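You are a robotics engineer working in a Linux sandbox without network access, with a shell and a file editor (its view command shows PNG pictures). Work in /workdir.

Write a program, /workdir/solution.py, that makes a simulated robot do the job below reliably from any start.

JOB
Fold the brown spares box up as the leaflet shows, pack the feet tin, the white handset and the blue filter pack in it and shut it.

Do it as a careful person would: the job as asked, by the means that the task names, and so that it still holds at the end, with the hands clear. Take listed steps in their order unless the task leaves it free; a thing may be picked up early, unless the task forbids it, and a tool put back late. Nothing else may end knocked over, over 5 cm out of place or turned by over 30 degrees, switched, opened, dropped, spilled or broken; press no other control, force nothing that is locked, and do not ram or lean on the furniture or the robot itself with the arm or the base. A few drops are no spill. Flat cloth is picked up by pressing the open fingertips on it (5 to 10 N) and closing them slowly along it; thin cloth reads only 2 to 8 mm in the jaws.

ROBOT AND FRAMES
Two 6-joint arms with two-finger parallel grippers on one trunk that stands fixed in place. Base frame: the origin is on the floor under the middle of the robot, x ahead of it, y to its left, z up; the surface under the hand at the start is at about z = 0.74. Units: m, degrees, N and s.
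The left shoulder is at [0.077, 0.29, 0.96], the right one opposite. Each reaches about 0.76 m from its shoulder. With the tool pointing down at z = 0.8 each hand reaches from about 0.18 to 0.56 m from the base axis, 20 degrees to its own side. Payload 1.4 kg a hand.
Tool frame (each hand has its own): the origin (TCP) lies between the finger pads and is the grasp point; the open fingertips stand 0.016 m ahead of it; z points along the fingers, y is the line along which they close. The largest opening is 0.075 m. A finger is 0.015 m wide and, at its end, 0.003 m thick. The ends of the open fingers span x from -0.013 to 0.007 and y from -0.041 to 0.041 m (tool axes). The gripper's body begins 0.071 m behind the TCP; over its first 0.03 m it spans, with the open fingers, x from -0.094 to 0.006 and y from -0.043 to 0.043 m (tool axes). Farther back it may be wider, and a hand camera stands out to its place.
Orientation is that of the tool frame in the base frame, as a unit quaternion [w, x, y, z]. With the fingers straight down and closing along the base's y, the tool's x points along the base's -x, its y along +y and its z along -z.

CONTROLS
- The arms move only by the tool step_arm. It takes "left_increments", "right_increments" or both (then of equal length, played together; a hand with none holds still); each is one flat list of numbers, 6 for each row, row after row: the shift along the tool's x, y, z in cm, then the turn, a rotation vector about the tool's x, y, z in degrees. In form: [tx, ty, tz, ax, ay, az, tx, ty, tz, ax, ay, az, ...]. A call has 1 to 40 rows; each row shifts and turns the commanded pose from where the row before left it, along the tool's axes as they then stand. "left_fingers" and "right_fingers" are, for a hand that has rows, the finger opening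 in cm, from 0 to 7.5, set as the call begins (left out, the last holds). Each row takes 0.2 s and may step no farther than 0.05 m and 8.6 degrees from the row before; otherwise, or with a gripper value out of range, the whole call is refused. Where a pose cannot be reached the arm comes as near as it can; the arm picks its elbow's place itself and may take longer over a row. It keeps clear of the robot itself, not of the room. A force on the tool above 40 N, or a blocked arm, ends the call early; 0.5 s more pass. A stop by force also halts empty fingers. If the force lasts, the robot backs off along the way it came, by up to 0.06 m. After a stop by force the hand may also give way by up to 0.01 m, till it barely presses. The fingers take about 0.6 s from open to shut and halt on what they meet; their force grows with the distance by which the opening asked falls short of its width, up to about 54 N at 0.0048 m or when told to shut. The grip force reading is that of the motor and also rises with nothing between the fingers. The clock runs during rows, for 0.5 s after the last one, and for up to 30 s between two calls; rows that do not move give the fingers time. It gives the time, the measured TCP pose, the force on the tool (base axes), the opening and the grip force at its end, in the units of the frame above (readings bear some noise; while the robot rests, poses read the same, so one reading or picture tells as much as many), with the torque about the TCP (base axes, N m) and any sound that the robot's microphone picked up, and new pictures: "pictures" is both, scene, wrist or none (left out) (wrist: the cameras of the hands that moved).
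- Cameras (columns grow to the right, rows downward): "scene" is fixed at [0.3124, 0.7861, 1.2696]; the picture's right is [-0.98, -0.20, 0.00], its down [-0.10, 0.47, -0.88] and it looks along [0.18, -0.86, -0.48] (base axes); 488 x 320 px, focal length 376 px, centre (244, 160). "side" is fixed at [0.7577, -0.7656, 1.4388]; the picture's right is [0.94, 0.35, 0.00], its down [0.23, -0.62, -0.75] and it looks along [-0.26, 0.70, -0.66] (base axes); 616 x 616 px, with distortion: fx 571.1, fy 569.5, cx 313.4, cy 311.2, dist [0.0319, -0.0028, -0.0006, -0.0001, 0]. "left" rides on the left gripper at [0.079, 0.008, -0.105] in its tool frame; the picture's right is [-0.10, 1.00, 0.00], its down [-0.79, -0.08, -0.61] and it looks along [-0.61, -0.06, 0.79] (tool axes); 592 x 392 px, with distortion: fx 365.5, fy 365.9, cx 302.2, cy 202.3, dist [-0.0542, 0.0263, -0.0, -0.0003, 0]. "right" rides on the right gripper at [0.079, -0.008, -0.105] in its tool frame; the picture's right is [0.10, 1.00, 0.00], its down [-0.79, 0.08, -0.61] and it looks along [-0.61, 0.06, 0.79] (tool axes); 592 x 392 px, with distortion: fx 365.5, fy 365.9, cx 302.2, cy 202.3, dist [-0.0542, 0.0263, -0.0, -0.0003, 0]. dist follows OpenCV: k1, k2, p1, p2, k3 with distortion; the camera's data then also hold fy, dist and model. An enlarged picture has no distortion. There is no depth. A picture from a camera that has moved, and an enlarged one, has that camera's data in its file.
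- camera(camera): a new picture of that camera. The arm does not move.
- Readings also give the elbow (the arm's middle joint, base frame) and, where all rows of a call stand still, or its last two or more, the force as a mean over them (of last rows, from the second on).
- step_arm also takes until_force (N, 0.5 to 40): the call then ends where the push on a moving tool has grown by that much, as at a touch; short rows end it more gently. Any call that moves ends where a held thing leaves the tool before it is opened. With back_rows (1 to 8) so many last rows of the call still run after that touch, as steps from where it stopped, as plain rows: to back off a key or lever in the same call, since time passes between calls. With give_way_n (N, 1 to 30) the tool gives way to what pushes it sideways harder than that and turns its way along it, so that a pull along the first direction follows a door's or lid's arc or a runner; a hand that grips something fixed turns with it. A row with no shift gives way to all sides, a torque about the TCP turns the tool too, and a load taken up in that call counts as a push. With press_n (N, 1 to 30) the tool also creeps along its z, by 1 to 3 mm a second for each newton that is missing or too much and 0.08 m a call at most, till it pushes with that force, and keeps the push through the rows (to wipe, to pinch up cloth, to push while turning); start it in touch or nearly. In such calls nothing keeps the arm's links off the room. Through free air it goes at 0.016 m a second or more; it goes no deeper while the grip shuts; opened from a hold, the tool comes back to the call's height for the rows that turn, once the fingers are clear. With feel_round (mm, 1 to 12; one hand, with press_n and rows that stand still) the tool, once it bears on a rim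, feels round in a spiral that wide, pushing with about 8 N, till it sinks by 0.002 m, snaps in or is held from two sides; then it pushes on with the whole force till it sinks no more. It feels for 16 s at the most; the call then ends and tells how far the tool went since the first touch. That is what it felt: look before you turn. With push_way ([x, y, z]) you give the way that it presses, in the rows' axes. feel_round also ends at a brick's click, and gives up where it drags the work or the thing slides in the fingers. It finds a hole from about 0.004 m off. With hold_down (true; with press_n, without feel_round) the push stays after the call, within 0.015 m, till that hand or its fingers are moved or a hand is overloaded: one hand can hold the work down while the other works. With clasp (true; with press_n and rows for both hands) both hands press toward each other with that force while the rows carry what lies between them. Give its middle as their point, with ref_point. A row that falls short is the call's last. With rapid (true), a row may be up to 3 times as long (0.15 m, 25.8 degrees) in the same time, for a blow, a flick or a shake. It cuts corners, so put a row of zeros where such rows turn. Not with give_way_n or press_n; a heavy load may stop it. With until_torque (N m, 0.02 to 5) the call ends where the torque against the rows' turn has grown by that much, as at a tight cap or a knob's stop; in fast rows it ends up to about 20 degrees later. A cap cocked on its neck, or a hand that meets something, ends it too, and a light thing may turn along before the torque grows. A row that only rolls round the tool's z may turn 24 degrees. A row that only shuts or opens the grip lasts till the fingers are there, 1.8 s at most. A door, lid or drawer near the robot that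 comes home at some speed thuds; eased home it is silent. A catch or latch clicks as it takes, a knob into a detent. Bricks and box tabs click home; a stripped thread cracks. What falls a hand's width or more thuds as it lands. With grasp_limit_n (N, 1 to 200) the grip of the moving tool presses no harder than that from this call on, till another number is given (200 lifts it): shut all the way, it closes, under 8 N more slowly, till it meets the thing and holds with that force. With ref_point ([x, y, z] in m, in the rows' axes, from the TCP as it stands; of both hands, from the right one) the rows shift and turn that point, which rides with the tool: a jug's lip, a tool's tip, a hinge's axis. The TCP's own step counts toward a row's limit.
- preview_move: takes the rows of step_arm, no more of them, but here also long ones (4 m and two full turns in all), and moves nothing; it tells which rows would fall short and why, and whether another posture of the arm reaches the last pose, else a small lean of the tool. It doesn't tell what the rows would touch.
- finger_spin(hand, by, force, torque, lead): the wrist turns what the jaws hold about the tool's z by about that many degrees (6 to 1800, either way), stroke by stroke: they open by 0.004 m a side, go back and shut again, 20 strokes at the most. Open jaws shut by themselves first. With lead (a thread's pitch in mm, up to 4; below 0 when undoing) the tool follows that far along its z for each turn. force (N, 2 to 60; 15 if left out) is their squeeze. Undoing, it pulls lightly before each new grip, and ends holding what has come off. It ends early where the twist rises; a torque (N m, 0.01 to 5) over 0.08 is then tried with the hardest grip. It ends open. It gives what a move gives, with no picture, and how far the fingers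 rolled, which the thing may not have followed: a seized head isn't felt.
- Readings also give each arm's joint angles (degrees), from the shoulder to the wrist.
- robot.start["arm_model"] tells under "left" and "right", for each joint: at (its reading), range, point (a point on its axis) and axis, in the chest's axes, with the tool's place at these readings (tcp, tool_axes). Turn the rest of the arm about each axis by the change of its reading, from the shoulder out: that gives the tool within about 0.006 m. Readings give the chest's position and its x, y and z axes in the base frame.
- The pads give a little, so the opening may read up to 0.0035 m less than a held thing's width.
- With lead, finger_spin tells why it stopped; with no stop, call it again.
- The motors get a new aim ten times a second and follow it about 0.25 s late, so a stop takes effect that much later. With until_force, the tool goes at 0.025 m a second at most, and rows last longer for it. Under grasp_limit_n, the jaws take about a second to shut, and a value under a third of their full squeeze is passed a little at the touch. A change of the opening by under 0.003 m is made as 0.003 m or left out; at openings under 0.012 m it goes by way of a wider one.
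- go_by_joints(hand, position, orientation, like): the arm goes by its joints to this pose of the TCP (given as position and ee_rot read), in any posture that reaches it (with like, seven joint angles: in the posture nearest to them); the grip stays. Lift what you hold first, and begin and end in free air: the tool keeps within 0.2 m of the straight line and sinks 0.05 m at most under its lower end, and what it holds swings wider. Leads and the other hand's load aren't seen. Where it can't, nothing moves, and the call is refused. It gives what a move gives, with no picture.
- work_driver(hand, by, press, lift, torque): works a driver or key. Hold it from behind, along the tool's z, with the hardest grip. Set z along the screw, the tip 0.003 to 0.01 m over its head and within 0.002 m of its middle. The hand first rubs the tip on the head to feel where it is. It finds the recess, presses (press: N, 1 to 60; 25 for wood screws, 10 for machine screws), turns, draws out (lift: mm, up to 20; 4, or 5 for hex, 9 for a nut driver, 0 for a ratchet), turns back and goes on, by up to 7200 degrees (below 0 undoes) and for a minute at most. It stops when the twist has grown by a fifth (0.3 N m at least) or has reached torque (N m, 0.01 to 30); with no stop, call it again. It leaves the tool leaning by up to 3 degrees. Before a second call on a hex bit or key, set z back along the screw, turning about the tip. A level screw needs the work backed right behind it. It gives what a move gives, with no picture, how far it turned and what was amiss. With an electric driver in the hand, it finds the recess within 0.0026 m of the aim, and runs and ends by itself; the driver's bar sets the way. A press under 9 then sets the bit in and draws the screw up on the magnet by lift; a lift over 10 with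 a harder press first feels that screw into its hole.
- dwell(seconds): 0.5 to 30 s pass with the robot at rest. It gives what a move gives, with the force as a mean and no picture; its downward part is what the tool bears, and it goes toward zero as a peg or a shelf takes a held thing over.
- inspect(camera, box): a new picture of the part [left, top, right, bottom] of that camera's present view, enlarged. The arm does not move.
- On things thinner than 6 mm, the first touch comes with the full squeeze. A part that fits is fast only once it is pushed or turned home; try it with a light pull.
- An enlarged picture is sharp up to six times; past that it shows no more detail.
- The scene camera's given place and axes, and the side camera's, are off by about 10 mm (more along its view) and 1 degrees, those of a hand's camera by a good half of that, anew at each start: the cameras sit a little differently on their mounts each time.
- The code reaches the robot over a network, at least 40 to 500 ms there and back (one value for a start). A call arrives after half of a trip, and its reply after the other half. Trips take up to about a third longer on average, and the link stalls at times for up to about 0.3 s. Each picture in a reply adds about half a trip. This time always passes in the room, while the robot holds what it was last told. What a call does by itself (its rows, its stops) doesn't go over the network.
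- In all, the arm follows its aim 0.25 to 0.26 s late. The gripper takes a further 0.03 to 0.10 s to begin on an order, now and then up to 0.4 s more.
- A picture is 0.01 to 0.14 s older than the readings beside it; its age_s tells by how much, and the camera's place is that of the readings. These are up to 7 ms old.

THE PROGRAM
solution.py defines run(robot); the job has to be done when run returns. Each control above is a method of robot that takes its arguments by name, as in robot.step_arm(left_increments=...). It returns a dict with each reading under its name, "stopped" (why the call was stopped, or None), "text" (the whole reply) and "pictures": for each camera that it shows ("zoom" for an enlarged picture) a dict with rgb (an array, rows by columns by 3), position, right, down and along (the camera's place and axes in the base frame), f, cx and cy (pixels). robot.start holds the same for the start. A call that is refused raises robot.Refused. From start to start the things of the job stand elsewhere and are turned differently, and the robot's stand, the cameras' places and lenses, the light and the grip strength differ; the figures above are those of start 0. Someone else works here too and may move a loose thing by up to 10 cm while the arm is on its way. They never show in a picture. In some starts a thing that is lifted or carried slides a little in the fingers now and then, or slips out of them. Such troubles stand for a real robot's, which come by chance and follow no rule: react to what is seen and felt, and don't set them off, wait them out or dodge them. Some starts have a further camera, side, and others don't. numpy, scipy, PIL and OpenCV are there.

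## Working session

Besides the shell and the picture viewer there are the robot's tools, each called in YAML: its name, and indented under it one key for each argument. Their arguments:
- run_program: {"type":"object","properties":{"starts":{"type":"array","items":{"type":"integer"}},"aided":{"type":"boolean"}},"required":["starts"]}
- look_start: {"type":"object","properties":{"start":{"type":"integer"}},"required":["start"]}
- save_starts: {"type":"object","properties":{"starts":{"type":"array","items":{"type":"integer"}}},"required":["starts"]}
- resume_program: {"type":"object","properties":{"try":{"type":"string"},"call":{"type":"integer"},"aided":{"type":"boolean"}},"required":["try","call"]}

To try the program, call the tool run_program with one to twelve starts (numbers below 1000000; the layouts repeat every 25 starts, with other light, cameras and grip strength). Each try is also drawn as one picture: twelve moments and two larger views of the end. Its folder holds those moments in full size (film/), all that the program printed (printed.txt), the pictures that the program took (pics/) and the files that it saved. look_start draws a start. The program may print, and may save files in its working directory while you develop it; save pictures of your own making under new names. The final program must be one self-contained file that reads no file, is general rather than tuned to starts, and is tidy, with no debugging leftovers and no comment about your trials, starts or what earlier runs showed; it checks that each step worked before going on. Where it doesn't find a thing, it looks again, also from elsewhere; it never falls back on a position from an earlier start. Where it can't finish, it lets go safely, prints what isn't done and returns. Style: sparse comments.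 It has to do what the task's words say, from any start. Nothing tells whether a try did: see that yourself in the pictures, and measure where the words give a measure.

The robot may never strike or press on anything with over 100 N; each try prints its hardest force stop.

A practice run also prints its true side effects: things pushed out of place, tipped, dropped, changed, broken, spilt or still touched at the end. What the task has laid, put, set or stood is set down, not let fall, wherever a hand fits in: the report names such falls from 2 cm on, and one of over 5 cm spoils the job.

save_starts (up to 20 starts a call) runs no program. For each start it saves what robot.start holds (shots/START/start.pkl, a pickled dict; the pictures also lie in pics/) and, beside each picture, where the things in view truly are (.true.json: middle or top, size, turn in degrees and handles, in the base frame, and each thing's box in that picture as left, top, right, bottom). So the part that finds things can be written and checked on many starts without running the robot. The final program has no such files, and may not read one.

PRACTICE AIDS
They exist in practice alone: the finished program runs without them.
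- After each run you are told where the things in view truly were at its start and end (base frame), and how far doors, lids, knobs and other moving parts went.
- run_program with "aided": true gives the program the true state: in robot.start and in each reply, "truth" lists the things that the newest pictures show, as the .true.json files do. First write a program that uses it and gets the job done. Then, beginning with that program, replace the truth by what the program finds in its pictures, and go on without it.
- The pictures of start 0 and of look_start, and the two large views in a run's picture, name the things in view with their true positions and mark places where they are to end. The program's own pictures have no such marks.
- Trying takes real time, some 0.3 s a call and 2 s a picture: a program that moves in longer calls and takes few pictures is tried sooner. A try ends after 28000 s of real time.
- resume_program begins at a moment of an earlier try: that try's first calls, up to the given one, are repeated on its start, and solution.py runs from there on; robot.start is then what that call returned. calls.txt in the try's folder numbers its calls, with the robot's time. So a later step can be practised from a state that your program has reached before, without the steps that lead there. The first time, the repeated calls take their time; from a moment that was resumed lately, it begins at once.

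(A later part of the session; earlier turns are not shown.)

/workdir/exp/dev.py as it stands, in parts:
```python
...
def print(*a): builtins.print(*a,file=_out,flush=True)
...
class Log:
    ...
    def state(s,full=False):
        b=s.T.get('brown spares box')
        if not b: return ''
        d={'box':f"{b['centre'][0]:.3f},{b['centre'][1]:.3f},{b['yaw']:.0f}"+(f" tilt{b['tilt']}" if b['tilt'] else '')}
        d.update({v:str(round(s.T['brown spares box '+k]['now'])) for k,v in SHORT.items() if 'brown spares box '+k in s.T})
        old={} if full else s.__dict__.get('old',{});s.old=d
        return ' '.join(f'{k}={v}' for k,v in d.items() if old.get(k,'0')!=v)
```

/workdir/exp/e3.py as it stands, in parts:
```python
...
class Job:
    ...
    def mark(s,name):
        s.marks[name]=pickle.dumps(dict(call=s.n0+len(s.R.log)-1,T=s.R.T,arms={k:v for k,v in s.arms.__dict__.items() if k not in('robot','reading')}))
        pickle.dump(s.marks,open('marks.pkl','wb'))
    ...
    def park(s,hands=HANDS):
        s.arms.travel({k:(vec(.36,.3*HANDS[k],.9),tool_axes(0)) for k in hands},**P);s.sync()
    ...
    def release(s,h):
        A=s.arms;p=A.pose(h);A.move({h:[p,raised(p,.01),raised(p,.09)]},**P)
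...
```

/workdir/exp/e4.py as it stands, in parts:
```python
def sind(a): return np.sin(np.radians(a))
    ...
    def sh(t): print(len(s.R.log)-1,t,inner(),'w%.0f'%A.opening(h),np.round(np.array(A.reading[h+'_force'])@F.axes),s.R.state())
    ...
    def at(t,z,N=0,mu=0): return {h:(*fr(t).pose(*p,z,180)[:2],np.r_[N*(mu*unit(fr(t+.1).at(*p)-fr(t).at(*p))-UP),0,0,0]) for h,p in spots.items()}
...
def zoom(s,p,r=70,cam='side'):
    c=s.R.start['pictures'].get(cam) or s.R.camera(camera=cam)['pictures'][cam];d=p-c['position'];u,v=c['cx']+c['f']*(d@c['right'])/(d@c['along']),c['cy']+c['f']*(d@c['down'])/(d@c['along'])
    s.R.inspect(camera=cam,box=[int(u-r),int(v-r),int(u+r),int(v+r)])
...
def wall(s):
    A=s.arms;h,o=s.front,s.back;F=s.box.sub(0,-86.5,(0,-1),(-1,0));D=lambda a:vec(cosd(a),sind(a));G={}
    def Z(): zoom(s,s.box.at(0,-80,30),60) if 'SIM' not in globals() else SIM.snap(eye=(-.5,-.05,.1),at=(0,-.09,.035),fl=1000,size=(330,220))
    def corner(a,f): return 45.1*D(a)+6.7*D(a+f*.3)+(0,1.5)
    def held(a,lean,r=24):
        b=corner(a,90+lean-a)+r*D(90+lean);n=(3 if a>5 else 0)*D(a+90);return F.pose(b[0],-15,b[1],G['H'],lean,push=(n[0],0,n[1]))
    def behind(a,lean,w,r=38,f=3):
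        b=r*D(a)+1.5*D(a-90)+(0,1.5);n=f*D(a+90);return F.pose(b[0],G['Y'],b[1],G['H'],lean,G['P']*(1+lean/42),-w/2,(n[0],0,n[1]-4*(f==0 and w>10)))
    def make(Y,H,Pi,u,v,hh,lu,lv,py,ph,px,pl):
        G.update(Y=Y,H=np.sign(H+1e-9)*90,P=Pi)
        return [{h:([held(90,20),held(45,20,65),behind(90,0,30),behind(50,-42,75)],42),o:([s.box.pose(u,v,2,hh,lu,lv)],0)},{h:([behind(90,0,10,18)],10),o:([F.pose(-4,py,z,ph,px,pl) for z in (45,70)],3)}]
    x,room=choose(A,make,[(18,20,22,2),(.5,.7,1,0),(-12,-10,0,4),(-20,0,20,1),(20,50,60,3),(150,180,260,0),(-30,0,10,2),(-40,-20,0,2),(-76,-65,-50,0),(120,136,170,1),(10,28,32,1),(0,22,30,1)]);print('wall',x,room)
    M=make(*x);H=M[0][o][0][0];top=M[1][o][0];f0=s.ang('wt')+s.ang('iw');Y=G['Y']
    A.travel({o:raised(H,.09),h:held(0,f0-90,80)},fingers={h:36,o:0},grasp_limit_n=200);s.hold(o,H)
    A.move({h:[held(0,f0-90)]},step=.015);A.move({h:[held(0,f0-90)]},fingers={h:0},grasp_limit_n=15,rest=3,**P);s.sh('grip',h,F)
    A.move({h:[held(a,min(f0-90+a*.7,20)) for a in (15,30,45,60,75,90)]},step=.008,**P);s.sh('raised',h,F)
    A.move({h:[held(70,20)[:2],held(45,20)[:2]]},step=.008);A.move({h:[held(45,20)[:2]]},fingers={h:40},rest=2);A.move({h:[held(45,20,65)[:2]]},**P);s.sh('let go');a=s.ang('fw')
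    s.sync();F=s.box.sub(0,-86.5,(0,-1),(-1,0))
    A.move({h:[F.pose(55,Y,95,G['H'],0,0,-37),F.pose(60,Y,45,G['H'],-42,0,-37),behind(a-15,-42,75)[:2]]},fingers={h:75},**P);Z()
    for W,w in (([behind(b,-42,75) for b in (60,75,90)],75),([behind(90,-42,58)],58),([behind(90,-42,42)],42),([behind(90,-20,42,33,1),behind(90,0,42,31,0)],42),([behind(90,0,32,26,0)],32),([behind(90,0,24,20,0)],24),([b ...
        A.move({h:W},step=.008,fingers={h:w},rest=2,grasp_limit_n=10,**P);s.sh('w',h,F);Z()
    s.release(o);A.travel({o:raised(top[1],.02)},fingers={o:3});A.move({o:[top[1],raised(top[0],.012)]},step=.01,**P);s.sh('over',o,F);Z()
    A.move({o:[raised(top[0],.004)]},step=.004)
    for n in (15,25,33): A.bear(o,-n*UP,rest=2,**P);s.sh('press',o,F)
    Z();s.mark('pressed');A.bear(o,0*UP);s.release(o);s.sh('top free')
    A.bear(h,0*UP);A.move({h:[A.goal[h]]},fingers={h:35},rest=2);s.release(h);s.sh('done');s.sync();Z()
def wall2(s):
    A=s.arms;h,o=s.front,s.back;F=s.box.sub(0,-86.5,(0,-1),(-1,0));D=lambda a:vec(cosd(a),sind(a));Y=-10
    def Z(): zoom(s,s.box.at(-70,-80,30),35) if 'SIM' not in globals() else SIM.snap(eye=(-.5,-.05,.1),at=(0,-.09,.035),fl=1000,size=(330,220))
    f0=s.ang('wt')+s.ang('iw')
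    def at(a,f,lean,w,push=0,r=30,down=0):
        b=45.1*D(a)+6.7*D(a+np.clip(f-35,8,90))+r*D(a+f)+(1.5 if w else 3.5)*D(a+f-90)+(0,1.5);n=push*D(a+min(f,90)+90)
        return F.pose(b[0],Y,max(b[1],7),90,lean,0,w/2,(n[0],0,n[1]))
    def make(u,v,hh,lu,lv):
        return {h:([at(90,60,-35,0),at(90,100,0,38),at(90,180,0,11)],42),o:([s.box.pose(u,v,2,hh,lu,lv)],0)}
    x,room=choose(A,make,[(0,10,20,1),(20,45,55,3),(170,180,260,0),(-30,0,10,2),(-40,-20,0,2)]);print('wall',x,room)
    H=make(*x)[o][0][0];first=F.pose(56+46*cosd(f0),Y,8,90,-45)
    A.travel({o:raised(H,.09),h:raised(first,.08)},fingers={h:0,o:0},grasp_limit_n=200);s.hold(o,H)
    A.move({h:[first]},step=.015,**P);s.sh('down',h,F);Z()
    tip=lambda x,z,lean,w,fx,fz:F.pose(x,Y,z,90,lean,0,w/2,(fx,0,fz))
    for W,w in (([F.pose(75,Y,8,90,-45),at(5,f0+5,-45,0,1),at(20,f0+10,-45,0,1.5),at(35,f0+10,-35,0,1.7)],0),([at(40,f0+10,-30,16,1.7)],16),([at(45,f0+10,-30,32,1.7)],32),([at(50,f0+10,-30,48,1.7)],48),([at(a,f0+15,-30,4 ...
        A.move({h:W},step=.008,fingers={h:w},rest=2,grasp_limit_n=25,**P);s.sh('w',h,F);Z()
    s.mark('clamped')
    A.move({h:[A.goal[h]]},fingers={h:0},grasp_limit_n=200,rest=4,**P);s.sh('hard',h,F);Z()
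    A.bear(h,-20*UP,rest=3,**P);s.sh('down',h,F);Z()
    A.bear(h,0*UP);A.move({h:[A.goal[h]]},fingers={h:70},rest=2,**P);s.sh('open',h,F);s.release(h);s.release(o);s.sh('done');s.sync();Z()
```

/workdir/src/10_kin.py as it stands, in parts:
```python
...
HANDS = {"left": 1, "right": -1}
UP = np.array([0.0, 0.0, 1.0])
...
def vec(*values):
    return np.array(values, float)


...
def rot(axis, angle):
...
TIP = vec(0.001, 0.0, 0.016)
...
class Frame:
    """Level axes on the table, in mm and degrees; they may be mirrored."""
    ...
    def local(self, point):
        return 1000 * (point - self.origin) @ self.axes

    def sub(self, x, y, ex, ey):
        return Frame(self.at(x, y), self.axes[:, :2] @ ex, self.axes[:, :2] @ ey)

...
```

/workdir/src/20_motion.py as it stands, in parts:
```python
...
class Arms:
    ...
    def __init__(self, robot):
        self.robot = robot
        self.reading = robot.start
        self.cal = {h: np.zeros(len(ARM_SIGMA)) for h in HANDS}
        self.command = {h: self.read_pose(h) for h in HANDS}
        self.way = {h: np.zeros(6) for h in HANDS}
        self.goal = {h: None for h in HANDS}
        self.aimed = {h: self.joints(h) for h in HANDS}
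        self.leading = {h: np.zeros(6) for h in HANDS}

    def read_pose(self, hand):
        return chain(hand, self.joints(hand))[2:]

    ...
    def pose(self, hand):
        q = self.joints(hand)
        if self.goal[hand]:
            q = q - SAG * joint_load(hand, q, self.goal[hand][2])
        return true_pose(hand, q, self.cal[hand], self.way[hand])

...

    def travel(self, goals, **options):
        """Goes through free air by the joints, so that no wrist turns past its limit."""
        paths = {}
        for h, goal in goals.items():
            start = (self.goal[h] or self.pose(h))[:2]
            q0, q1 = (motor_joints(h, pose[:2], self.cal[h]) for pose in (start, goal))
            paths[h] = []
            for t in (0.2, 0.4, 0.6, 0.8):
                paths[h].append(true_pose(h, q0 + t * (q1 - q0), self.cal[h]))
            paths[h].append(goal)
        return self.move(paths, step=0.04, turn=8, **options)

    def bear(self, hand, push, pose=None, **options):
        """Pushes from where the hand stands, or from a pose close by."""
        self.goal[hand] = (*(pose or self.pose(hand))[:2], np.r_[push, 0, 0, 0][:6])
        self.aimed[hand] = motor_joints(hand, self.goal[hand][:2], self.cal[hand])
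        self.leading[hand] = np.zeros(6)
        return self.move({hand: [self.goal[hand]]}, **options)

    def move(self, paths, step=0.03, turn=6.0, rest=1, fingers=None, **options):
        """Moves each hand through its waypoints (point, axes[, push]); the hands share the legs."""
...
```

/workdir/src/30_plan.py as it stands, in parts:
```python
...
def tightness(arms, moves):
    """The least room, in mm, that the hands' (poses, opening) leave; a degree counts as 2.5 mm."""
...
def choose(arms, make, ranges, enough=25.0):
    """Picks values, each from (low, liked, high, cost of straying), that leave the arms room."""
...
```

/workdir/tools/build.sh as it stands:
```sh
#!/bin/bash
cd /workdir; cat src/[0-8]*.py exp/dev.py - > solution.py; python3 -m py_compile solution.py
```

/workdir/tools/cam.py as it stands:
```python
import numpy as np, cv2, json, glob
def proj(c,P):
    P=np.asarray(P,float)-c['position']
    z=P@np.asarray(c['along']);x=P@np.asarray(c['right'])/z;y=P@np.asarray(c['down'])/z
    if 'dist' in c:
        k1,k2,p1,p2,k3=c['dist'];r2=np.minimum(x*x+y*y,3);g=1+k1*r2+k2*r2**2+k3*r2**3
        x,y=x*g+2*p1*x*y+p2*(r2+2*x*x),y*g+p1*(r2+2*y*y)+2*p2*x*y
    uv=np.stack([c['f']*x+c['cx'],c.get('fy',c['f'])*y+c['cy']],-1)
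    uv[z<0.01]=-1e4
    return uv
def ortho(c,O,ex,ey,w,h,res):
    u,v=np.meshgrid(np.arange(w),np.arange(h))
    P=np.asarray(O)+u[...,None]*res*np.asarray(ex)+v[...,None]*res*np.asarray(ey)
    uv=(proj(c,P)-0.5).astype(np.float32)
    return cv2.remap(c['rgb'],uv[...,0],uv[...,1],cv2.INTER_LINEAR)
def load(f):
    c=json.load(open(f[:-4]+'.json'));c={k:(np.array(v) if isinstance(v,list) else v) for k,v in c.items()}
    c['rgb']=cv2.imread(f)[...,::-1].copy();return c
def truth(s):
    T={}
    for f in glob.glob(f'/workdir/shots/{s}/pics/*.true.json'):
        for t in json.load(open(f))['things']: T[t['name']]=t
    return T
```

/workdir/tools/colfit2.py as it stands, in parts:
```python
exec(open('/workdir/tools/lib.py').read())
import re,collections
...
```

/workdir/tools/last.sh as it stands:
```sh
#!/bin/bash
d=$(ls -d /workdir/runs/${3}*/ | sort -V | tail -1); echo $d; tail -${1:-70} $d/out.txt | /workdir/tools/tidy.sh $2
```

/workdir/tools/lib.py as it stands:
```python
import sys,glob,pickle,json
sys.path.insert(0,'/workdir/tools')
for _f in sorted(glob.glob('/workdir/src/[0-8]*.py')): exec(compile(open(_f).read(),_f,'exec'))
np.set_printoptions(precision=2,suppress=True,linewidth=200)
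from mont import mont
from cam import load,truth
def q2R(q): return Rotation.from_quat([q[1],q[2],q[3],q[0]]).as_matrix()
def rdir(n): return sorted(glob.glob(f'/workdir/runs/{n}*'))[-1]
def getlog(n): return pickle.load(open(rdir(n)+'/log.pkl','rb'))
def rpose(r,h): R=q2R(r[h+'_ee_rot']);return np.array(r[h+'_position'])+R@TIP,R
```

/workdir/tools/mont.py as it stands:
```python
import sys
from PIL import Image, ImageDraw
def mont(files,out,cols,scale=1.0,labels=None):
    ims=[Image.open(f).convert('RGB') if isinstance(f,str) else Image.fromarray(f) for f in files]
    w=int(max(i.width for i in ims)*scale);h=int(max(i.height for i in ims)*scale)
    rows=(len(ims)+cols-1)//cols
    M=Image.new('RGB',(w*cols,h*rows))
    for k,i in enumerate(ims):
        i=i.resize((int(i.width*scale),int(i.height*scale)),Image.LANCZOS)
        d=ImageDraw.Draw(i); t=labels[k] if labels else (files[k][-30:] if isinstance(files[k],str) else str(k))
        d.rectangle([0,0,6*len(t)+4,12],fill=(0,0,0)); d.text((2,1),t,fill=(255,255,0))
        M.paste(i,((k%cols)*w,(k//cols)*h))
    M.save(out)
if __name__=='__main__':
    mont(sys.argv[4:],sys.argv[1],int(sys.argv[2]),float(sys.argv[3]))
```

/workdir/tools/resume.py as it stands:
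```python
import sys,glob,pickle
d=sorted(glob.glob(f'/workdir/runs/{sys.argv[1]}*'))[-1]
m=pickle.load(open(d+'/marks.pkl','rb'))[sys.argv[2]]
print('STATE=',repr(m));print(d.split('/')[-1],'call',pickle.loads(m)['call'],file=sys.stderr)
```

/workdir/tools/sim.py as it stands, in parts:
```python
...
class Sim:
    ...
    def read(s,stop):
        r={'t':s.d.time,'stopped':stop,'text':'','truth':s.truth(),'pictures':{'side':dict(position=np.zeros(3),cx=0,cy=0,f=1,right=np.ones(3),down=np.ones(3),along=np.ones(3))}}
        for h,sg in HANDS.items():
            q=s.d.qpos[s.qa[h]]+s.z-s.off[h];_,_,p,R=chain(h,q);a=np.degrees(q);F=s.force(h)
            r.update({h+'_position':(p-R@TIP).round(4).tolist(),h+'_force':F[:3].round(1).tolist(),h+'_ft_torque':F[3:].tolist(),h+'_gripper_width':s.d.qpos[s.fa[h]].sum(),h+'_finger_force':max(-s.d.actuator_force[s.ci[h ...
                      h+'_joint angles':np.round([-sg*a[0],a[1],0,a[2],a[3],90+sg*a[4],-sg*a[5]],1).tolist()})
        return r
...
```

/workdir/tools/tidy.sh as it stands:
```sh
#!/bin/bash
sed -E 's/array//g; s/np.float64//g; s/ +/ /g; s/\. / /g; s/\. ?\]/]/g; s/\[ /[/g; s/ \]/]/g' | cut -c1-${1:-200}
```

```bash
cd /workdir
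python3 - <<'E'
s=open('/workdir/src/20_motion.py').read()
s=s.replace("""        self.leading = {h: np.zeros(6) for h in HANDS}

""","""        self.leading = {h: np.zeros(6) for h in HANDS}
        self.adrift = set()

""",1)
s=s.replace("""                self.goal = {h: None for h in HANDS}
                return False""","""                self.goal = {h: None for h in HANDS}
                self.adrift = set(HANDS)
                return False""")
s=s.replace("""        paths = {}
        for h, goal in goals.items():
""","""        paths = {}
        for h, goal in goals.items():
            if h in self.adrift:
                self.anchor(h)
""")
s=s.replace("""    def travel(self""","""    def anchor(self, hand):
        \"\"\"A stop leaves the command only roughly known; this sets it afresh, in free air.\"\"\"
        p, R = self.command[hand]
        self.reading = self.robot.go_by_joints(
            hand=hand, position=(p - R @ TIP).tolist(),
            orientation=np.roll(Rotation.from_matrix(R).as_quat(), 1).tolist(),
            like=list(self.reading[hand + "_joint angles"]))
        self.adrift.discard(hand)

    def travel(self""")
open('/workdir/src/20_motion.py','w').write(s)
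s=open('/workdir/exp/e4.py').read()
a=s.index("    for W,w in (([behind(b,-42,75) for b in (60,75,90)],75)");b=s.index("def wall2")
s=s[:a]+"""    dn=lambda lean,w,z,N:F.pose(1.5,Y,z,G['H'],lean,G['P']*(1+lean/42),-w/2,(0,0,-N))
    for W,w in (([behind(b,-42,75) for b in (60,75,90)],75),([behind(90,-42,58)],58),([behind(90,-42,42)],42),([behind(90,-20,42,28,1),dn(0,42,28,6)],42),([dn(0,32,20,9)],32),([dn(0,24,15,9)],24),([dn(0,16,14,9)],16),([dn(0,10,14,9)],0)):
        A.move({h:W},step=.008,fingers={h:w},rest=2,grasp_limit_n=15,**P);s.sh('w',h,F)
    Z();s.mark('clamped')
    A.move({h:[A.goal[h]]},fingers={h:0},grasp_limit_n=200,rest=4,**P);s.sh('hard',h,F);Z()
    A.bear(h,-20*UP,rest=3,**P);s.sh('down',h,F);Z()
    A.bear(h,0*UP);A.move({h:[A.goal[h]]},fingers={h:70},rest=2,**P);s.sh('open',h,F);Z()
"""+s[b:]
s=s.replace("zoom(s,s.box.at(0,-80,30),60)","zoom(s,s.box.at(-60,-80,25),35)")
open('/workdir/exp/e4.py','w').write(s)
E
cat > exp/b2.py <<'E'
def body(J):
    wall(J);print(J.R.state(1))
E
(python3 tools/resume.py 033 square; cat exp/e3.py exp/e4.py exp/b2.py) | tools/build.sh
```

```text
033_start0 call 584
```

resume_program:
  try: "033_start0"
  call: 584
  aided: true

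```text
start 0: the program ran to its end; ended at 630 s after 56 calls; force stops 0; side effects: sb box is still touched; picture: runs/035_start0/film.png
truly, at the start (base frame, m): brown spares box middle [0.451, -0.047, 0.742], turned -158.0 degrees; feet tin middle [0.399, 0.304, 0.752], turned -49.0 degrees; brown spares box inside top [0.451, -0.048, 0.744], turned -158.0 degrees; white handset middle [0.643, 0.059, 0.748], turned 117.0 degrees; blue filter pack middle [0.663, -0.431, 0.75], turned -158.0 degrees; brown spares box right back ear middle [0.39, -0.188, 0.742], turned to -0.0 degrees (shut 90.0, open 0.0); brown spares box inner wall middle [0.391, 0.102, 0.742], turned to -0.0 degrees (shut 90.0, open 0.0); brown spares box right side middle [0.349, -0.088, 0.742], turned to 0.1 degrees (shut 90.0, open 0.0); brown spares box wall top middle [0.4, 0.079, 0.742], turned to -0.0 degrees (shut 90.0, open 0.0); brown spares box right front ear middle [0.308, 0.016, 0.742], turned to 0.0 degrees (shut 90.0, open 0.0); brown spares box front wall middle [0.41, 0.055, 0.742], turned to -0.0 degrees (shut 90.0, open 0.0); brown spares box right lid wing middle [0.44, -0.285, 0.742], turned to 0.0 degrees (shut 90.0, open 0.0); brown spares box back wall middle [0.492, -0.148, 0.742], turned to 0.0 degrees (shut 90.0, open 0.0); brown spares box left front ear middle [0.51, 0.098, 0.743], turned to -0.0 degrees (shut 90.0, open 0.0); brown spares box lid middle [0.531, -0.245, 0.742], turned to -0.0 degrees (shut 90.0, open 0.0); brown spares box left back ear middle [0.592, -0.107, 0.743], turned to -0.0 degrees (shut 90.0, open 0.0)
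truly, at the end (base frame, m): brown spares box middle [0.388, 0.026, 0.741], turned 176.0 degrees; feet tin middle [0.399, 0.304, 0.752], turned -49.0 degrees; brown spares box inside top [0.388, 0.025, 0.743], turned 176.0 degrees; white handset middle [0.643, 0.059, 0.748], turned 117.0 degrees; blue filter pack middle [0.663, -0.431, 0.75], turned -158.0 degrees; brown spares box inner wall middle [0.395, 0.121, 0.793], turned to 71.6 degrees (shut 90.0, open 0.0); brown spares box front wall middle [0.395, 0.127, 0.759], turned to 52.0 degrees (shut 90.0, open 0.0); brown spares box left front ear middle [0.456, 0.107, 0.768], turned to 85.4 degrees (shut 90.0, open 0.0); brown spares box wall top middle [0.396, 0.141, 0.781], turned to 30.9 degrees (shut 90.0, open 0.0); brown spares box back wall middle [0.379, -0.082, 0.741], turned to 0.0 degrees (shut 90.0, open 0.0); brown spares box right back ear middle [0.316, -0.055, 0.768], turned to 82.1 degrees (shut 90.0, open 0.0); brown spares box left back ear middle [0.446, -0.064, 0.767], turned to 84.7 degrees (shut 90.0, open 0.0); brown spares box right front ear middle [0.332, 0.119, 0.769], turned to 79.6 degrees (shut 90.0, open 0.0); brown spares box left side middle [0.477, 0.02, 0.764], turned to 81.7 degrees (shut 90.0, open 0.0); brown spares box right side middle [0.297, 0.033, 0.764], turned to 80.0 degrees (shut 90.0, open 0.0); brown spares box lid middle [0.371, -0.186, 0.741], turned to -0.0 degrees (shut 90.0, open 0.0)
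truly, parts that move: brown spares box right back ear turns from 90 (shut) to 0 (open) degrees: -0 at the start, -0 to 82.2 on the way, 82.1 at the end; brown spares box inner wall turns from 90 (shut) to 0 (open) degrees: -0 at the start, -0.1 to 124.2 on the way, 71.6 at the end; brown spares box right side turns from 90 (shut) to 0 (open) degrees: 0.1 at the start, 0.1 to 92.1 on the way, 80 at the end; brown spares box wall top turns from 90 (shut) to 0 (open) degrees: -0 at the start, -0 to 57.6 on the way, 30.9 at the end; brown spares box right front ear turns from 90 (shut) to 0 (open) degrees: 0 at the start, 0 to 93.7 on the way, 79.6 at the end; brown spares box front wall turns from 90 (shut) to 0 (open) degrees: -0 at the start, -0.4 to 91.2 on the way, 52 at the end; brown spares box right lid wing turns from 90 (shut) to 0 (open) degrees: 0 at the start, 0 to 85.7 on the way, 85.7 at the end; brown spares box back wall turns from 90 (shut) to 0 (open) degrees: 0 at the start, -0.1 to 0.1 on the way, 0 at the end
```

```bash
cd /workdir && tools/last.sh 100 200; python3 tools/mont.py view/m.png 5 0.45 $(ls $(ls -d runs/* | tail -1)/pics/*zoom*.png)
```

```text
/workdir/runs/035_start0/
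wall [20.7 1 -11.1 2.5 57.8 150 -5.3 -20 -72.2 131.2 30.4 21.4] 13.704730600616209
12 grip [60.3 -15.6 26] w2 [1.5 0.5 3.4] box=0.387,0.026,176 sR=80 sL=82 feR=78 feL=85 beR=82 beL=85 wt=10 iw=64 wR=86 wL=87 fl=94
14 raised [-2.7 -17 76.4] w3 [5 -2.3 -1.4] sR=77 sL=81 feR=88 feL=88 fw=85 wt=6 iw=21
20 let go feR=78 feL=85 fw=42 wt=9 iw=57
26 w [-21.3 19.5 59] w75 [3.9 0.3 -2.2] sR=76 feR=88 feL=88 fw=84
28 w [-17.9 19.7 57.9] w59 [1.6 -0.5 0.6] feR=92 feL=90 fw=90
30 w [-13.3 19.6 55.2] w45 [2.6 -1.3 1.2] feR=93 feL=93 fw=91
32 w [-14.4 20.8 42.5] w42 [3.3 0.2 9.6] sR=81 feR=92 feL=92 wt=16 iw=95
34 w [-13.1 20.8 34.3] w35 [0.4 2.4 15.2] sR=82 sL=82 feR=90 feL=90 fw=90 wt=18 iw=106
36 w [-11.1 20.3 28.7] w32 [0.7 2.2 14.5] sR=84 sL=84 fw=89 wt=24 iw=111
38 w [-8.6 21 25] w25 [-1.3 0.6 8.3] sR=85 sL=85 fw=90 wt=30 iw=117
40 w [-5.4 21.1 22.3] w18 [-1.3 0.2 5.1] sR=87 sL=87 wt=36 iw=124
44 hard [-1.2 21.7 21.1] w8 [-0.3 -0.6 2.6] box=0.388,0.026,176 fw=91 wt=56 iw=123
48 down [-0.5 20 22] w8 [-0.2 1.1 17.1] sR=88 sL=88 wt=57 iw=122
54 open [-1.1 19.8 19.7] w70 [0 0 0.3] sR=80 sL=82 feR=80 feL=85 fw=52 wt=31 iw=72
box=0.388,0.026,176 sR=80 sL=82 feR=80 feL=85 beR=82 beL=85 fw=52 wt=31 iw=72 wR=86 wL=87 fl=94
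```

```bash
cd /workdir && cat > exp/b2.py <<'E'
def body(s):
    A=s.arms;h,o=s.front,s.back;F=s.box.sub(0,-86.5,(0,-1),(-1,0))
    def Z(): zoom(s,s.box.at(-60,-80,25),35)
    A.move({h:[A.goal[h]]},fingers={h:0},grasp_limit_n=200,rest=4,**P);s.sh('hard',h,F)
    s.release(o);s.park([o]);p=F.local(A.pose(h)[0]);Z()
    A.move({h:[A.goal[h]]},fingers={h:0},grasp_limit_n=22,rest=2,**P);s.sh('soft',h,F)
    for l in (5,10,15,20):
        w=9+24*sind(l)
        A.move({h:[F.pose(p[0]-4.5,p[1],p[2]-l/5,90,l,-11,w/2,(0,0,-15))]},rest=2,**P);s.sh(l,h,F);print(np.degrees(np.arcsin(A.pose(h)[1][:,2]@F.axes[:,0])),A.reading[h+'_finger_force'])
    Z();A.move({h:[F.pose(p[0],p[1],p[2]-6,90,0,-11,0,(0,0,-25))]},rest=2,fingers={h:0},grasp_limit_n=10,**P);s.sh('back',h,F)
    A.bear(h,0*UP);A.move({h:[A.goal[h]]},fingers={h:70},rest=2,**P);s.sh('open',h,F);Z();s.release(h);s.park();s.mark('wall');print(s.R.state(1))
E
(python3 tools/resume.py 035 clamped; cat exp/e3.py exp/e4.py exp/b2.py) | tools/build.sh
```

```text
035_start0 call 626
```

resume_program:
  try: "035_start0"
  call: 626
  aided: true

```text
start 0: the program ran to its end; ended at 653 s after 34 calls; force stops 0; side effects: none; picture: runs/036_start0/film.png
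truly, at the start (base frame, m): brown spares box middle [0.451, -0.047, 0.742], turned -158.0 degrees; feet tin middle [0.399, 0.304, 0.752], turned -49.0 degrees; brown spares box inside top [0.451, -0.048, 0.744], turned -158.0 degrees; white handset middle [0.643, 0.059, 0.748], turned 117.0 degrees; blue filter pack middle [0.663, -0.431, 0.75], turned -158.0 degrees; brown spares box right back ear middle [0.39, -0.188, 0.742], turned to -0.0 degrees (shut 90.0, open 0.0); brown spares box inner wall middle [0.391, 0.102, 0.742], turned to -0.0 degrees (shut 90.0, open 0.0); brown spares box right side middle [0.349, -0.088, 0.742], turned to 0.1 degrees (shut 90.0, open 0.0); brown spares box wall top middle [0.4, 0.079, 0.742], turned to -0.0 degrees (shut 90.0, open 0.0); brown spares box right front ear middle [0.308, 0.016, 0.742], turned to 0.0 degrees (shut 90.0, open 0.0); brown spares box front wall middle [0.41, 0.055, 0.742], turned to -0.0 degrees (shut 90.0, open 0.0); brown spares box right lid wing middle [0.44, -0.285, 0.742], turned to 0.0 degrees (shut 90.0, open 0.0); brown spares box back wall middle [0.492, -0.148, 0.742], turned to 0.0 degrees (shut 90.0, open 0.0); brown spares box left front ear middle [0.51, 0.098, 0.743], turned to -0.0 degrees (shut 90.0, open 0.0); brown spares box lid middle [0.531, -0.245, 0.742], turned to -0.0 degrees (shut 90.0, open 0.0); brown spares box left back ear middle [0.592, -0.107, 0.743], turned to -0.0 degrees (shut 90.0, open 0.0)
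truly, at the end (base frame, m): brown spares box middle [0.389, 0.029, 0.742], turned 175.0 degrees; feet tin middle [0.399, 0.304, 0.752], turned -49.0 degrees; brown spares box inside top [0.389, 0.028, 0.743], turned 175.0 degrees; white handset middle [0.643, 0.059, 0.748], turned 117.0 degrees; blue filter pack middle [0.663, -0.431, 0.75], turned -158.0 degrees; brown spares box lid flap middle [0.364, -0.263, 0.76], turned to 93.8 degrees (shut 90.0, open 0.0); brown spares box lid middle [0.371, -0.183, 0.742], turned to -0.0 degrees (shut 90.0, open 0.0); brown spares box left lid wing middle [0.453, -0.193, 0.759], turned to 87.2 degrees (shut 90.0, open 0.0); brown spares box wall top middle [0.399, 0.143, 0.781], turned to 34.0 degrees (shut 90.0, open 0.0); brown spares box right lid wing middle [0.288, -0.179, 0.759], turned to 85.6 degrees (shut 90.0, open 0.0); brown spares box inner wall middle [0.398, 0.123, 0.792], turned to 71.5 degrees (shut 90.0, open 0.0); brown spares box right front ear middle [0.334, 0.123, 0.769], turned to 79.5 degrees (shut 90.0, open 0.0); brown spares box front wall middle [0.398, 0.129, 0.759], turned to 52.1 degrees (shut 90.0, open 0.0); brown spares box left front ear middle [0.458, 0.109, 0.768], turned to 85.3 degrees (shut 90.0, open 0.0); folded orange t-shirt middle [0.433, -0.508, 0.771], turned -89.0 degrees; folded orange t-shirt middle [0.431, -0.505, 0.75], turned -91.0 degrees
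truly, parts that move: brown spares box right back ear turns from 90 (shut) to 0 (open) degrees: -0 at the start, -0 to 82.1 on the way, 82 at the end; brown spares box inner wall turns from 90 (shut) to 0 (open) degrees: -0 at the start, -0 to 124.2 on the way, 71.5 at the end; brown spares box right side turns from 90 (shut) to 0 (open) degrees: 0.1 at the start, 0.1 to 88 on the way, 79.7 at the end; brown spares box wall top turns from 90 (shut) to 0 (open) degrees: -0 at the start, -0 to 61.6 on the way, 34 at the end; brown spares box right front ear turns from 90 (shut) to 0 (open) degrees: 0 at the start, 0 to 93.7 on the way, 79.5 at the end; brown spares box front wall turns from 90 (shut) to 0 (open) degrees: -0 at the start, -0 to 91.2 on the way, 52.1 at the end; brown spares box right lid wing turns from 90 (shut) to 0 (open) degrees: 0 at the start, 0 to 85.6 on the way, 85.6 at the end; brown spares box back wall turns from 90 (shut) to 0 (open) degrees: 0 at the start, 0 to 0 on the way, -0 at the end
```

```bash
cd /workdir && tools/last.sh 100 200; python3 tools/mont.py view/m.png 5 0.45 $(ls $(ls -d runs/* | tail -1)/pics/*zoom*.png)
```

```text
/workdir/runs/036_start0/
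2 hard [-1.3 21.5 21.4] w8 [0.5 -1.3 3] box=0.388,0.026,176 sR=87 sL=87 feR=90 feL=90 beR=82 beL=85 fw=91 wt=56 iw=123 wR=86 wL=87 fl=94
10 soft [-1.1 21.4 21.3] w8 [-1.4 0.3 5.1] box=0.387,0.027,175 sR=88 sL=88 wt=58 iw=121
12 5 [-0.3 19.3 21.2] w9 [1.2 -2.2 15.7] wt=60 iw=120
3.3118891189292556 26.0
14 10 [0.6 19 21] w11 [2.8 -2.3 14.5] iw=119
7.637995198333353 25.5
16 15 [1.2 18.6 20.8] w13 [3.5 -0.8 15.5] wt=61
12.072172181722328 26.7
18 20 [2.1 18.4 20.7] w15 [3 1.3 14.9] iw=118
16.45251488554747 26.6
STOP stopped in row 6 (left hand): the held thing left the tool; the commanded pose is now the measured one
22 back [-1.8 18.4 5.1] w11 [1.7 -0.2 1.7] box=0.387,0.027,176 fw=90 wt=56 iw=120
26 open [-1.7 18.3 5.9] w70 [0.8 -1.7 -0.4] box=0.388,0.033,176 sR=80 sL=82 feR=81 beL=84 fw=56 wt=34 iw=72
box=0.389,0.029,175 sR=80 sL=82 feR=80 feL=85 beR=82 beL=84 fw=52 wt=34 iw=72 wR=86 wL=87 fl=94
```

```bash
cd /workdir
cat > exp/b2.py <<'E'
def body(s):
    A=s.arms;h,o=s.front,s.back;F=s.box.sub(0,-86.5,(0,-1),(-1,0))
    def Z(): zoom(s,s.box.at(0,-80,25),50,'scene')
    A.move({h:[A.goal[h]]},fingers={h:0},grasp_limit_n=200,rest=4,**P);s.sh('hard',h,F)
    s.release(o);p=F.local(A.pose(h)[0])
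    top=lambda z:F.pose(10,-48,z,180,38,5)
    print(tightness(A,{h:([A.pose(h)],8),o:([top(50),top(80)],0)}))
    A.travel({o:top(100)});A.move({o:[top(68)]});A.move({o:[top(55)]},step=.004,**P);s.sh('on',o,F);Z()
    A.move({h:[A.goal[h]]},fingers={h:0},grasp_limit_n=18,rest=2,**P);s.sh('soft',h,F)
    for n in (8,14,20,26,32):
        A.bear(o,-n*UP,rest=2,**P);s.sh(n,o,F)
    A.move({h:[A.goal[h]]},fingers={h:0},grasp_limit_n=200,rest=4,**P);s.sh('hard',h,F);s.mark('pressed')
    A.bear(h,0*UP);A.move({h:[A.goal[h]]},fingers={h:50},rest=2,**P);s.sh('open',h,F)
    A.bear(o,0*UP);A.move({o:[top(70),F.pose(-50,-48,100,180,38,5)]},**P);s.sh('off',o,F);s.release(h);s.park();s.mark('wall');print(s.R.state(1));zoom(s,s.box.at(0,-80,25),55)
E
(python3 tools/resume.py 035 clamped; cat exp/e3.py exp/e4.py exp/b2.py) | tools/build.sh
```

```text
035_start0 call 626
```

resume_program:
  try: "035_start0"
  call: 626
  aided: true

```text
start 0: the program ran to its end; ended at 625 s after 4 calls; force stops 0; side effects: sb box front is still touched; sb box inner is still touched; picture: runs/037_start0/film.png
truly, at the start (base frame, m): brown spares box middle [0.451, -0.047, 0.742], turned -158.0 degrees; feet tin middle [0.399, 0.304, 0.752], turned -49.0 degrees; brown spares box inside top [0.451, -0.048, 0.744], turned -158.0 degrees; white handset middle [0.643, 0.059, 0.748], turned 117.0 degrees; blue filter pack middle [0.663, -0.431, 0.75], turned -158.0 degrees; brown spares box right back ear middle [0.39, -0.188, 0.742], turned to -0.0 degrees (shut 90.0, open 0.0); brown spares box inner wall middle [0.391, 0.102, 0.742], turned to -0.0 degrees (shut 90.0, open 0.0); brown spares box right side middle [0.349, -0.088, 0.742], turned to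 0.1 degrees (shut 90.0, open 0.0); brown spares box wall top middle [0.4, 0.079, 0.742], turned to -0.0 degrees (shut 90.0, open 0.0); brown spares box right front ear middle [0.308, 0.016, 0.742], turned to 0.0 degrees (shut 90.0, open 0.0); brown spares box front wall middle [0.41, 0.055, 0.742], turned to -0.0 degrees (shut 90.0, open 0.0); brown spares box right lid wing middle [0.44, -0.285, 0.742], turned to 0.0 degrees (shut 90.0, open 0.0); brown spares box back wall middle [0.492, -0.148, 0.742], turned to 0.0 degrees (shut 90.0, open 0.0); brown spares box left front ear middle [0.51, 0.098, 0.743], turned to -0.0 degrees (shut 90.0, open 0.0); brown spares box lid middle [0.531, -0.245, 0.742], turned to -0.0 degrees (shut 90.0, open 0.0); brown spares box left back ear middle [0.592, -0.107, 0.743], turned to -0.0 degrees (shut 90.0, open 0.0)
truly, at the end (base frame, m): brown spares box middle [0.387, 0.026, 0.742], turned 176.0 degrees; feet tin middle [0.399, 0.304, 0.752], turned -49.0 degrees; brown spares box inside top [0.387, 0.025, 0.743], turned 176.0 degrees; white handset middle [0.643, 0.059, 0.748], turned 117.0 degrees; blue filter pack middle [0.663, -0.431, 0.75], turned -158.0 degrees; brown spares box inner wall middle [0.394, 0.107, 0.768], turned to 122.0 degrees (shut 90.0, open 0.0); brown spares box front wall middle [0.394, 0.113, 0.764], turned to 90.6 degrees (shut 90.0, open 0.0); brown spares box wall top middle [0.394, 0.109, 0.788], turned to 57.2 degrees (shut 90.0, open 0.0); brown spares box left front ear middle [0.453, 0.105, 0.765], turned to 90.0 degrees (shut 90.0, open 0.0); brown spares box left side middle [0.475, 0.02, 0.764], turned to 87.6 degrees (shut 90.0, open 0.0); brown spares box right back ear middle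 [0.319, -0.055, 0.765], turned to 82.1 degrees (shut 90.0, open 0.0); brown spares box left back ear middle [0.443, -0.064, 0.765], turned to 84.7 degrees (shut 90.0, open 0.0); brown spares box back wall middle [0.379, -0.082, 0.742], turned to -0.0 degrees (shut 90.0, open 0.0); brown spares box right side middle [0.3, 0.033, 0.764], turned to 87.6 degrees (shut 90.0, open 0.0); brown spares box lid middle [0.371, -0.186, 0.742], turned to 0.0 degrees (shut 90.0, open 0.0); brown spares box right lid wing middle [0.288, -0.183, 0.759], turned to 85.7 degrees (shut 90.0, open 0.0)
truly, parts that move: brown spares box right back ear turns from 90 (shut) to 0 (open) degrees: -0 at the start, -0 to 82.1 on the way, 82.1 at the end; brown spares box inner wall turns from 90 (shut) to 0 (open) degrees: -0 at the start, -0 to 124 on the way, 122 at the end; brown spares box right side turns from 90 (shut) to 0 (open) degrees: 0.1 at the start, 0.1 to 87.6 on the way, 87.6 at the end; brown spares box wall top turns from 90 (shut) to 0 (open) degrees: -0 at the start, -0 to 57.2 on the way, 57.2 at the end; brown spares box right front ear turns from 90 (shut) to 0 (open) degrees: 0 at the start, 0 to 0 on the way, 0 at the end; brown spares box front wall turns from 90 (shut) to 0 (open) degrees: -0 at the start, -0 to 90.7 on the way, 90.6 at the end; brown spares box right lid wing turns from 90 (shut) to 0 (open) degrees: 0 at the start, 0 to 85.7 on the way, 85.7 at the end; brown spares box back wall turns from 90 (shut) to 0 (open) degrees: 0 at the start, 0 to 0 on the way, -0 at the end
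```

```bash
cd /workdir && tools/last.sh 100 200; python3 tools/mont.py view/m.png 5 0.7 $(ls $(ls -d runs/* | tail -1)/pics/*zoom*.png)
```

```text
/workdir/runs/037_start0/
2 hard [-1.3 21.5 21.4] w8 [0.5 -1.3 3] box=0.388,0.026,176 sR=87 sL=87 feR=90 feL=90 beR=82 beL=85 fw=91 wt=56 iw=123 wR=86 wL=87 fl=94
-64.90511779604772
 turn=8, **options)
 ~~~~~~~~~^^^^^^^^^^^^^^^^^^^^^^^^^^^^^^^^^^^^^
 File "solution.py", line 328, in move
 commands[h].append(self.lead(h, between(last[h], to[h], t), push))
 ~~~~~~~~~^^^^^^^^^^^^^^^^^^^^^^^^^^^^^^^^^^^^^
 File "solution.py", line 277, in lead
 raise Failed(f"a pose of the {hand} hand is out of reach {pose[0]} {np.degrees(q)}")
<run_path>.Failed: a pose of the right hand is out of reach [0.4 0.1 0.8] [40.8 32.7 109.5 12.8 20.5 127.1]
```

```bash
cd /workdir && cat > /tmp/s1.py <<'E'
exec(open('/workdir/tools/lib.py').read())
m=pickle.loads(pickle.load(open(rdir('035')+'/marks.pkl','rb'))['clamped'])
class A: cal=m['arms']['cal']
Rb=rot(2,np.radians(175.7));B=Frame(vec(.3877,.026,.74),Rb[:,0],Rb[:,1]);F=B.sub(0,-86.5,(0,-1),(-1,0))
g=m['arms']['goal']['left']
for rg in ([(-75,-50,0,1),(90,150,200,3),(0,35,55,1),(-30,0,40,1)],[(-75,-50,0,1),(60,90,120,3),(0,35,55,1),(-30,0,40,1)],[(-75,-50,0,1),(-130,-90,0,3),(0,35,55,1),(-30,0,40,1)]):
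    mk=lambda y,H,lx,ly:{'left':([g],8),'right':([F.pose(0,y,z,H,lx,ly) for z in (35,60)],0)}
    print(choose(A,mk,rg,40))
for H0,Y in ((90,(-60,0,40,1)),(-90,(-40,0,60,1))):
  for Hr in ((60,90,200,1),(-200,-90,0,1)):
    mk=lambda Y,p,l,y,H,lx,ly:{'left':([F.pose(-3,Y,18,H0,l,p)],8),'right':([F.pose(0,y,z,H,lx,ly) for z in (35,60)],0)}
    for yy in ((-75,-50,0,1),(0,50,75,1)):
      print(H0,choose(A,mk,[Y,(-30,0,30,4),(-1,0,0,0),yy,Hr,(0,35,55,1),(-30,0,40,1)],40))
E
python3 /tmp/s1.py; cat tools/colfit2.py | head -30
```

```text
(array([-75.  , 124.98,  51.94,  23.14]), np.float64(22.99320012006404))
(array([-74.52, 119.88,  52.66,  26.11]), np.float64(24.035510393567108))
(array([-75.  ,   0.  ,  27.83,  40.  ]), np.float64(26.903157719453155))
90 (array([ 40.  ,  -9.39,  -0.88, -62.19, 135.69,  30.47,  40.  ]), np.float64(26.332107114827103))
90 (array([-60.  ,  16.49,  -0.27,  54.21,  92.64,  53.36, -11.02]), np.float64(22.967202391410975))
90 (array([ 40.  , -13.98,  -0.95, -75.  , -51.63,  47.87,  18.09]), np.float64(22.50277247131703))
90 (array([  9.33, -19.09,  -1.  ,   0.  , -56.51,  55.  ,  33.33]), np.float64(18.5268962328864))
-90 (array([-40.  ,  30.  ,  -0.88, -57.72, 109.85,  48.23, -14.56]), np.float64(-63.7423326486148))
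-90 (array([-40.  ,  30.  ,  -0.06,  60.72,  78.51,  19.9 ,  17.76]), np.float64(-63.549343023036485))
-90 (array([-40.  ,  30.  ,   0.  , -58.69, -92.8 ,  33.1 ,  -1.99]), np.float64(-63.53357447095162))
-90 (array([-40.  ,  30.  ,   0.  ,  51.33, -95.17,  39.77,  15.03]), np.float64(-63.53357447095162))
exec(open('/workdir/tools/lib.py').read())
import re,collections
from scipy.optimize import least_squares
D=pickle.load(open(rdir('019')+'/col.pkl','rb'))
AA=[];AB=[];free=[];cnt=collections.Counter()
for a,b,pa,p0,p1,t in D:
    m=re.match(r"(\w+) hand would fall short: row 3 \(row 3: the arm would meet the (other arm|robot's body); short by ([\d.]+) m and ([\d.]+) deg",t)
    if t.startswith('every'): free.append((a,b,pa,p1))
    elif m and m[1]==b and t.count('fall short')==1 and float(m[4])<1:
        p=(p1[0]+unit(p0[0]-p1[0])*float(m[3]),p1[1])
        (AA if m[2][0]=='o' else AB).append((a,b,pa,p))
    else: cnt[t[:75]]+=1
print(len(AA),len(AB),len(free),cnt.most_common(8))
def fr(h,p):
    P,A,o,R=chain(h,solve_joints(h,*p))
    f=unit(P[3]-P[2])
    return np.array([np.c_[R,o*1000],np.c_[A[5],np.cross(A[4],A[5]),A[4],P[4]*1000],np.c_[np.cross(A[3],A[4]),A[3],A[4],P[4]*1000],np.c_[f,A[3],np.cross(f,A[3]),P[3]*1000]])
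def prep(S): return np.array([fr(x[0],x[2]) for x in S]),np.array([fr(x[1],x[3]) for x in S])
PA,PF,PB=prep(AA),prep(free),prep(AB)
# frame, x,y,z,r, mirrored
S0=[(0,0,39,0,5,1),(0,0,45,-70,15,1),(0,-80,45,-72,15,1),(0,-45,0,-120,30,0),(0,86,0,-131,25,0),(1,0,0,0,45,0),(2,0,0,40,40,0),(2,-74,0,20,45,0),(3,-80,0,0,35,0),(3,-160,0,0,35,0)]
x0=np.array([s[1:5] for s in S0],float)
def sph(F,x):
    x=x.reshape(-1,4);C=[];r=[]
    for s,v in zip(S0,x):
        for m in ((1,-1) if s[5] else (1,)): C.append(F[:,s[0]]@vec(v[0],m*v[1],v[2],1));r.append(v[3])
    return np.stack(C,1),np.array(r)
def daa(P,x):
    a,r=sph(P[0],x);b,_=sph(P[1],x);return (np.linalg.norm(a[:,:,None]-b[:,None],axis=3)-r-r[:,None]).reshape(len(a),-1).min(1)
def dab(P,x,y):
```

```bash
cd /workdir && sed -i 's/F.pose(10,-48,z,180,38,5)/F.pose(-2,-70,z,125,50,23)/; s/F.pose(-50,-48,100,180,38,5)/F.pose(-50,-70,100,125,50,23)/' exp/b2.py && (python3 tools/resume.py 035 clamped; cat exp/e3.py exp/e4.py exp/b2.py) | tools/build.sh
```

```text
035_start0 call 626
```

resume_program:
  try: "035_start0"
  call: 626
  aided: true

```text
start 0: the program ran to its end; ended at 638 s after 19 calls; force stops 0; side effects: sb box front is still touched; sb box roll is still touched; sb box inner is still touched; picture: runs/038_start0/film.png
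truly, at the start (base frame, m): brown spares box middle [0.451, -0.047, 0.742], turned -158.0 degrees; feet tin middle [0.399, 0.304, 0.752], turned -49.0 degrees; brown spares box inside top [0.451, -0.048, 0.744], turned -158.0 degrees; white handset middle [0.643, 0.059, 0.748], turned 117.0 degrees; blue filter pack middle [0.663, -0.431, 0.75], turned -158.0 degrees; brown spares box right back ear middle [0.39, -0.188, 0.742], turned to -0.0 degrees (shut 90.0, open 0.0); brown spares box inner wall middle [0.391, 0.102, 0.742], turned to -0.0 degrees (shut 90.0, open 0.0); brown spares box right side middle [0.349, -0.088, 0.742], turned to 0.1 degrees (shut 90.0, open 0.0); brown spares box wall top middle [0.4, 0.079, 0.742], turned to -0.0 degrees (shut 90.0, open 0.0); brown spares box right front ear middle [0.308, 0.016, 0.742], turned to 0.0 degrees (shut 90.0, open 0.0); brown spares box front wall middle [0.41, 0.055, 0.742], turned to -0.0 degrees (shut 90.0, open 0.0); brown spares box right lid wing middle [0.44, -0.285, 0.742], turned to 0.0 degrees (shut 90.0, open 0.0); brown spares box back wall middle [0.492, -0.148, 0.742], turned to 0.0 degrees (shut 90.0, open 0.0); brown spares box left front ear middle [0.51, 0.098, 0.743], turned to -0.0 degrees (shut 90.0, open 0.0); brown spares box lid middle [0.531, -0.245, 0.742], turned to -0.0 degrees (shut 90.0, open 0.0); brown spares box left back ear middle [0.592, -0.107, 0.743], turned to -0.0 degrees (shut 90.0, open 0.0)
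truly, at the end (base frame, m): brown spares box middle [0.387, 0.027, 0.742], turned 175.0 degrees; feet tin middle [0.399, 0.304, 0.752], turned -49.0 degrees; brown spares box inside top [0.387, 0.025, 0.743], turned 175.0 degrees; white handset middle [0.643, 0.059, 0.748], turned 117.0 degrees; blue filter pack middle [0.663, -0.431, 0.75], turned -158.0 degrees; brown spares box inner wall middle [0.394, 0.107, 0.768], turned to 119.8 degrees (shut 90.0, open 0.0); brown spares box front wall middle [0.394, 0.113, 0.764], turned to 90.6 degrees (shut 90.0, open 0.0); brown spares box wall top middle [0.394, 0.109, 0.788], turned to 59.6 degrees (shut 90.0, open 0.0); brown spares box right front ear middle [0.335, 0.114, 0.765], turned to 90.0 degrees (shut 90.0, open 0.0); brown spares box right side middle [0.3, 0.034, 0.764], turned to 87.9 degrees (shut 90.0, open 0.0); brown spares box left side middle [0.474, 0.02, 0.764], turned to 87.9 degrees (shut 90.0, open 0.0); brown spares box right back ear middle [0.319, -0.055, 0.765], turned to 82.1 degrees (shut 90.0, open 0.0); brown spares box left back ear middle [0.442, -0.064, 0.765], turned to 84.7 degrees (shut 90.0, open 0.0); brown spares box back wall middle [0.379, -0.082, 0.742], turned to -0.0 degrees (shut 90.0, open 0.0); brown spares box right lid wing middle [0.287, -0.182, 0.759], turned to 85.6 degrees (shut 90.0, open 0.0); brown spares box lid middle [0.37, -0.186, 0.742], turned to 0.0 degrees (shut 90.0, open 0.0)
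truly, parts that move: brown spares box right back ear turns from 90 (shut) to 0 (open) degrees: -0 at the start, -0 to 82.1 on the way, 82.1 at the end; brown spares box inner wall turns from 90 (shut) to 0 (open) degrees: -0 at the start, -0 to 124 on the way, 119.8 at the end; brown spares box right side turns from 90 (shut) to 0 (open) degrees: 0.1 at the start, 0.1 to 87.9 on the way, 87.9 at the end; brown spares box wall top turns from 90 (shut) to 0 (open) degrees: -0 at the start, -0 to 59.6 on the way, 59.6 at the end; brown spares box right front ear turns from 90 (shut) to 0 (open) degrees: 0 at the start, 0 to 90 on the way, 90 at the end; brown spares box front wall turns from 90 (shut) to 0 (open) degrees: -0 at the start, -0 to 90.7 on the way, 90.6 at the end; brown spares box right lid wing turns from 90 (shut) to 0 (open) degrees: 0 at the start, 0 to 85.7 on the way, 85.6 at the end; brown spares box back wall turns from 90 (shut) to 0 (open) degrees: 0 at the start, 0 to 0 on the way, -0 at the end
```

```bash
cd /workdir && tools/last.sh 100 200; python3 tools/mont.py view/m.png 5 0.7 $(ls $(ls -d runs/* | tail -1)/pics/*zoom*.png)
```

```text
/workdir/runs/038_start0/
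2 hard [-1.3 21.5 21.4] w8 [0.5 -1.3 3] box=0.388,0.026,176 sR=87 sL=87 feR=90 feL=90 beR=82 beL=85 fw=91 wt=56 iw=123 wR=86 wL=87 fl=94
13.847849229427691
10 on [-1.6 -71.3 55.5] w0 [-1.4 -0.3 1.7] box=0.387,0.027,175 sR=88 sL=88 wt=58 iw=122
14 soft [-1.1 21.3 21.2] w9 [0.1 -0.3 5.1] wt=59 iw=121
16 8 [-1 -70.2 56.1] w0 [0.3 1.2 4] iw=120
18 14 [-1 -69.2 56.8] w0 [0.2 0.5 10.3] wt=60
 return self.send({h: c + c[-1:] * rest for h, c in commands.items()}, **options)
 ~~~~~~~~~^^^^^^^^^^^^^^^^^^^^^^^^^^^^^^^^^^^^^^^^^^^^^^^^^^^^^^^^^^^^^^^^
 File "solution.py", line 256, in send
 raise Failed(check)
<run_path>.Failed: right hand would fall short: row 1, 2 (row 1: the arm would meet the robot's body; short by 0.006 m and 1.0 degrees; no clear posture reaches the last pose from here; it does with t
```

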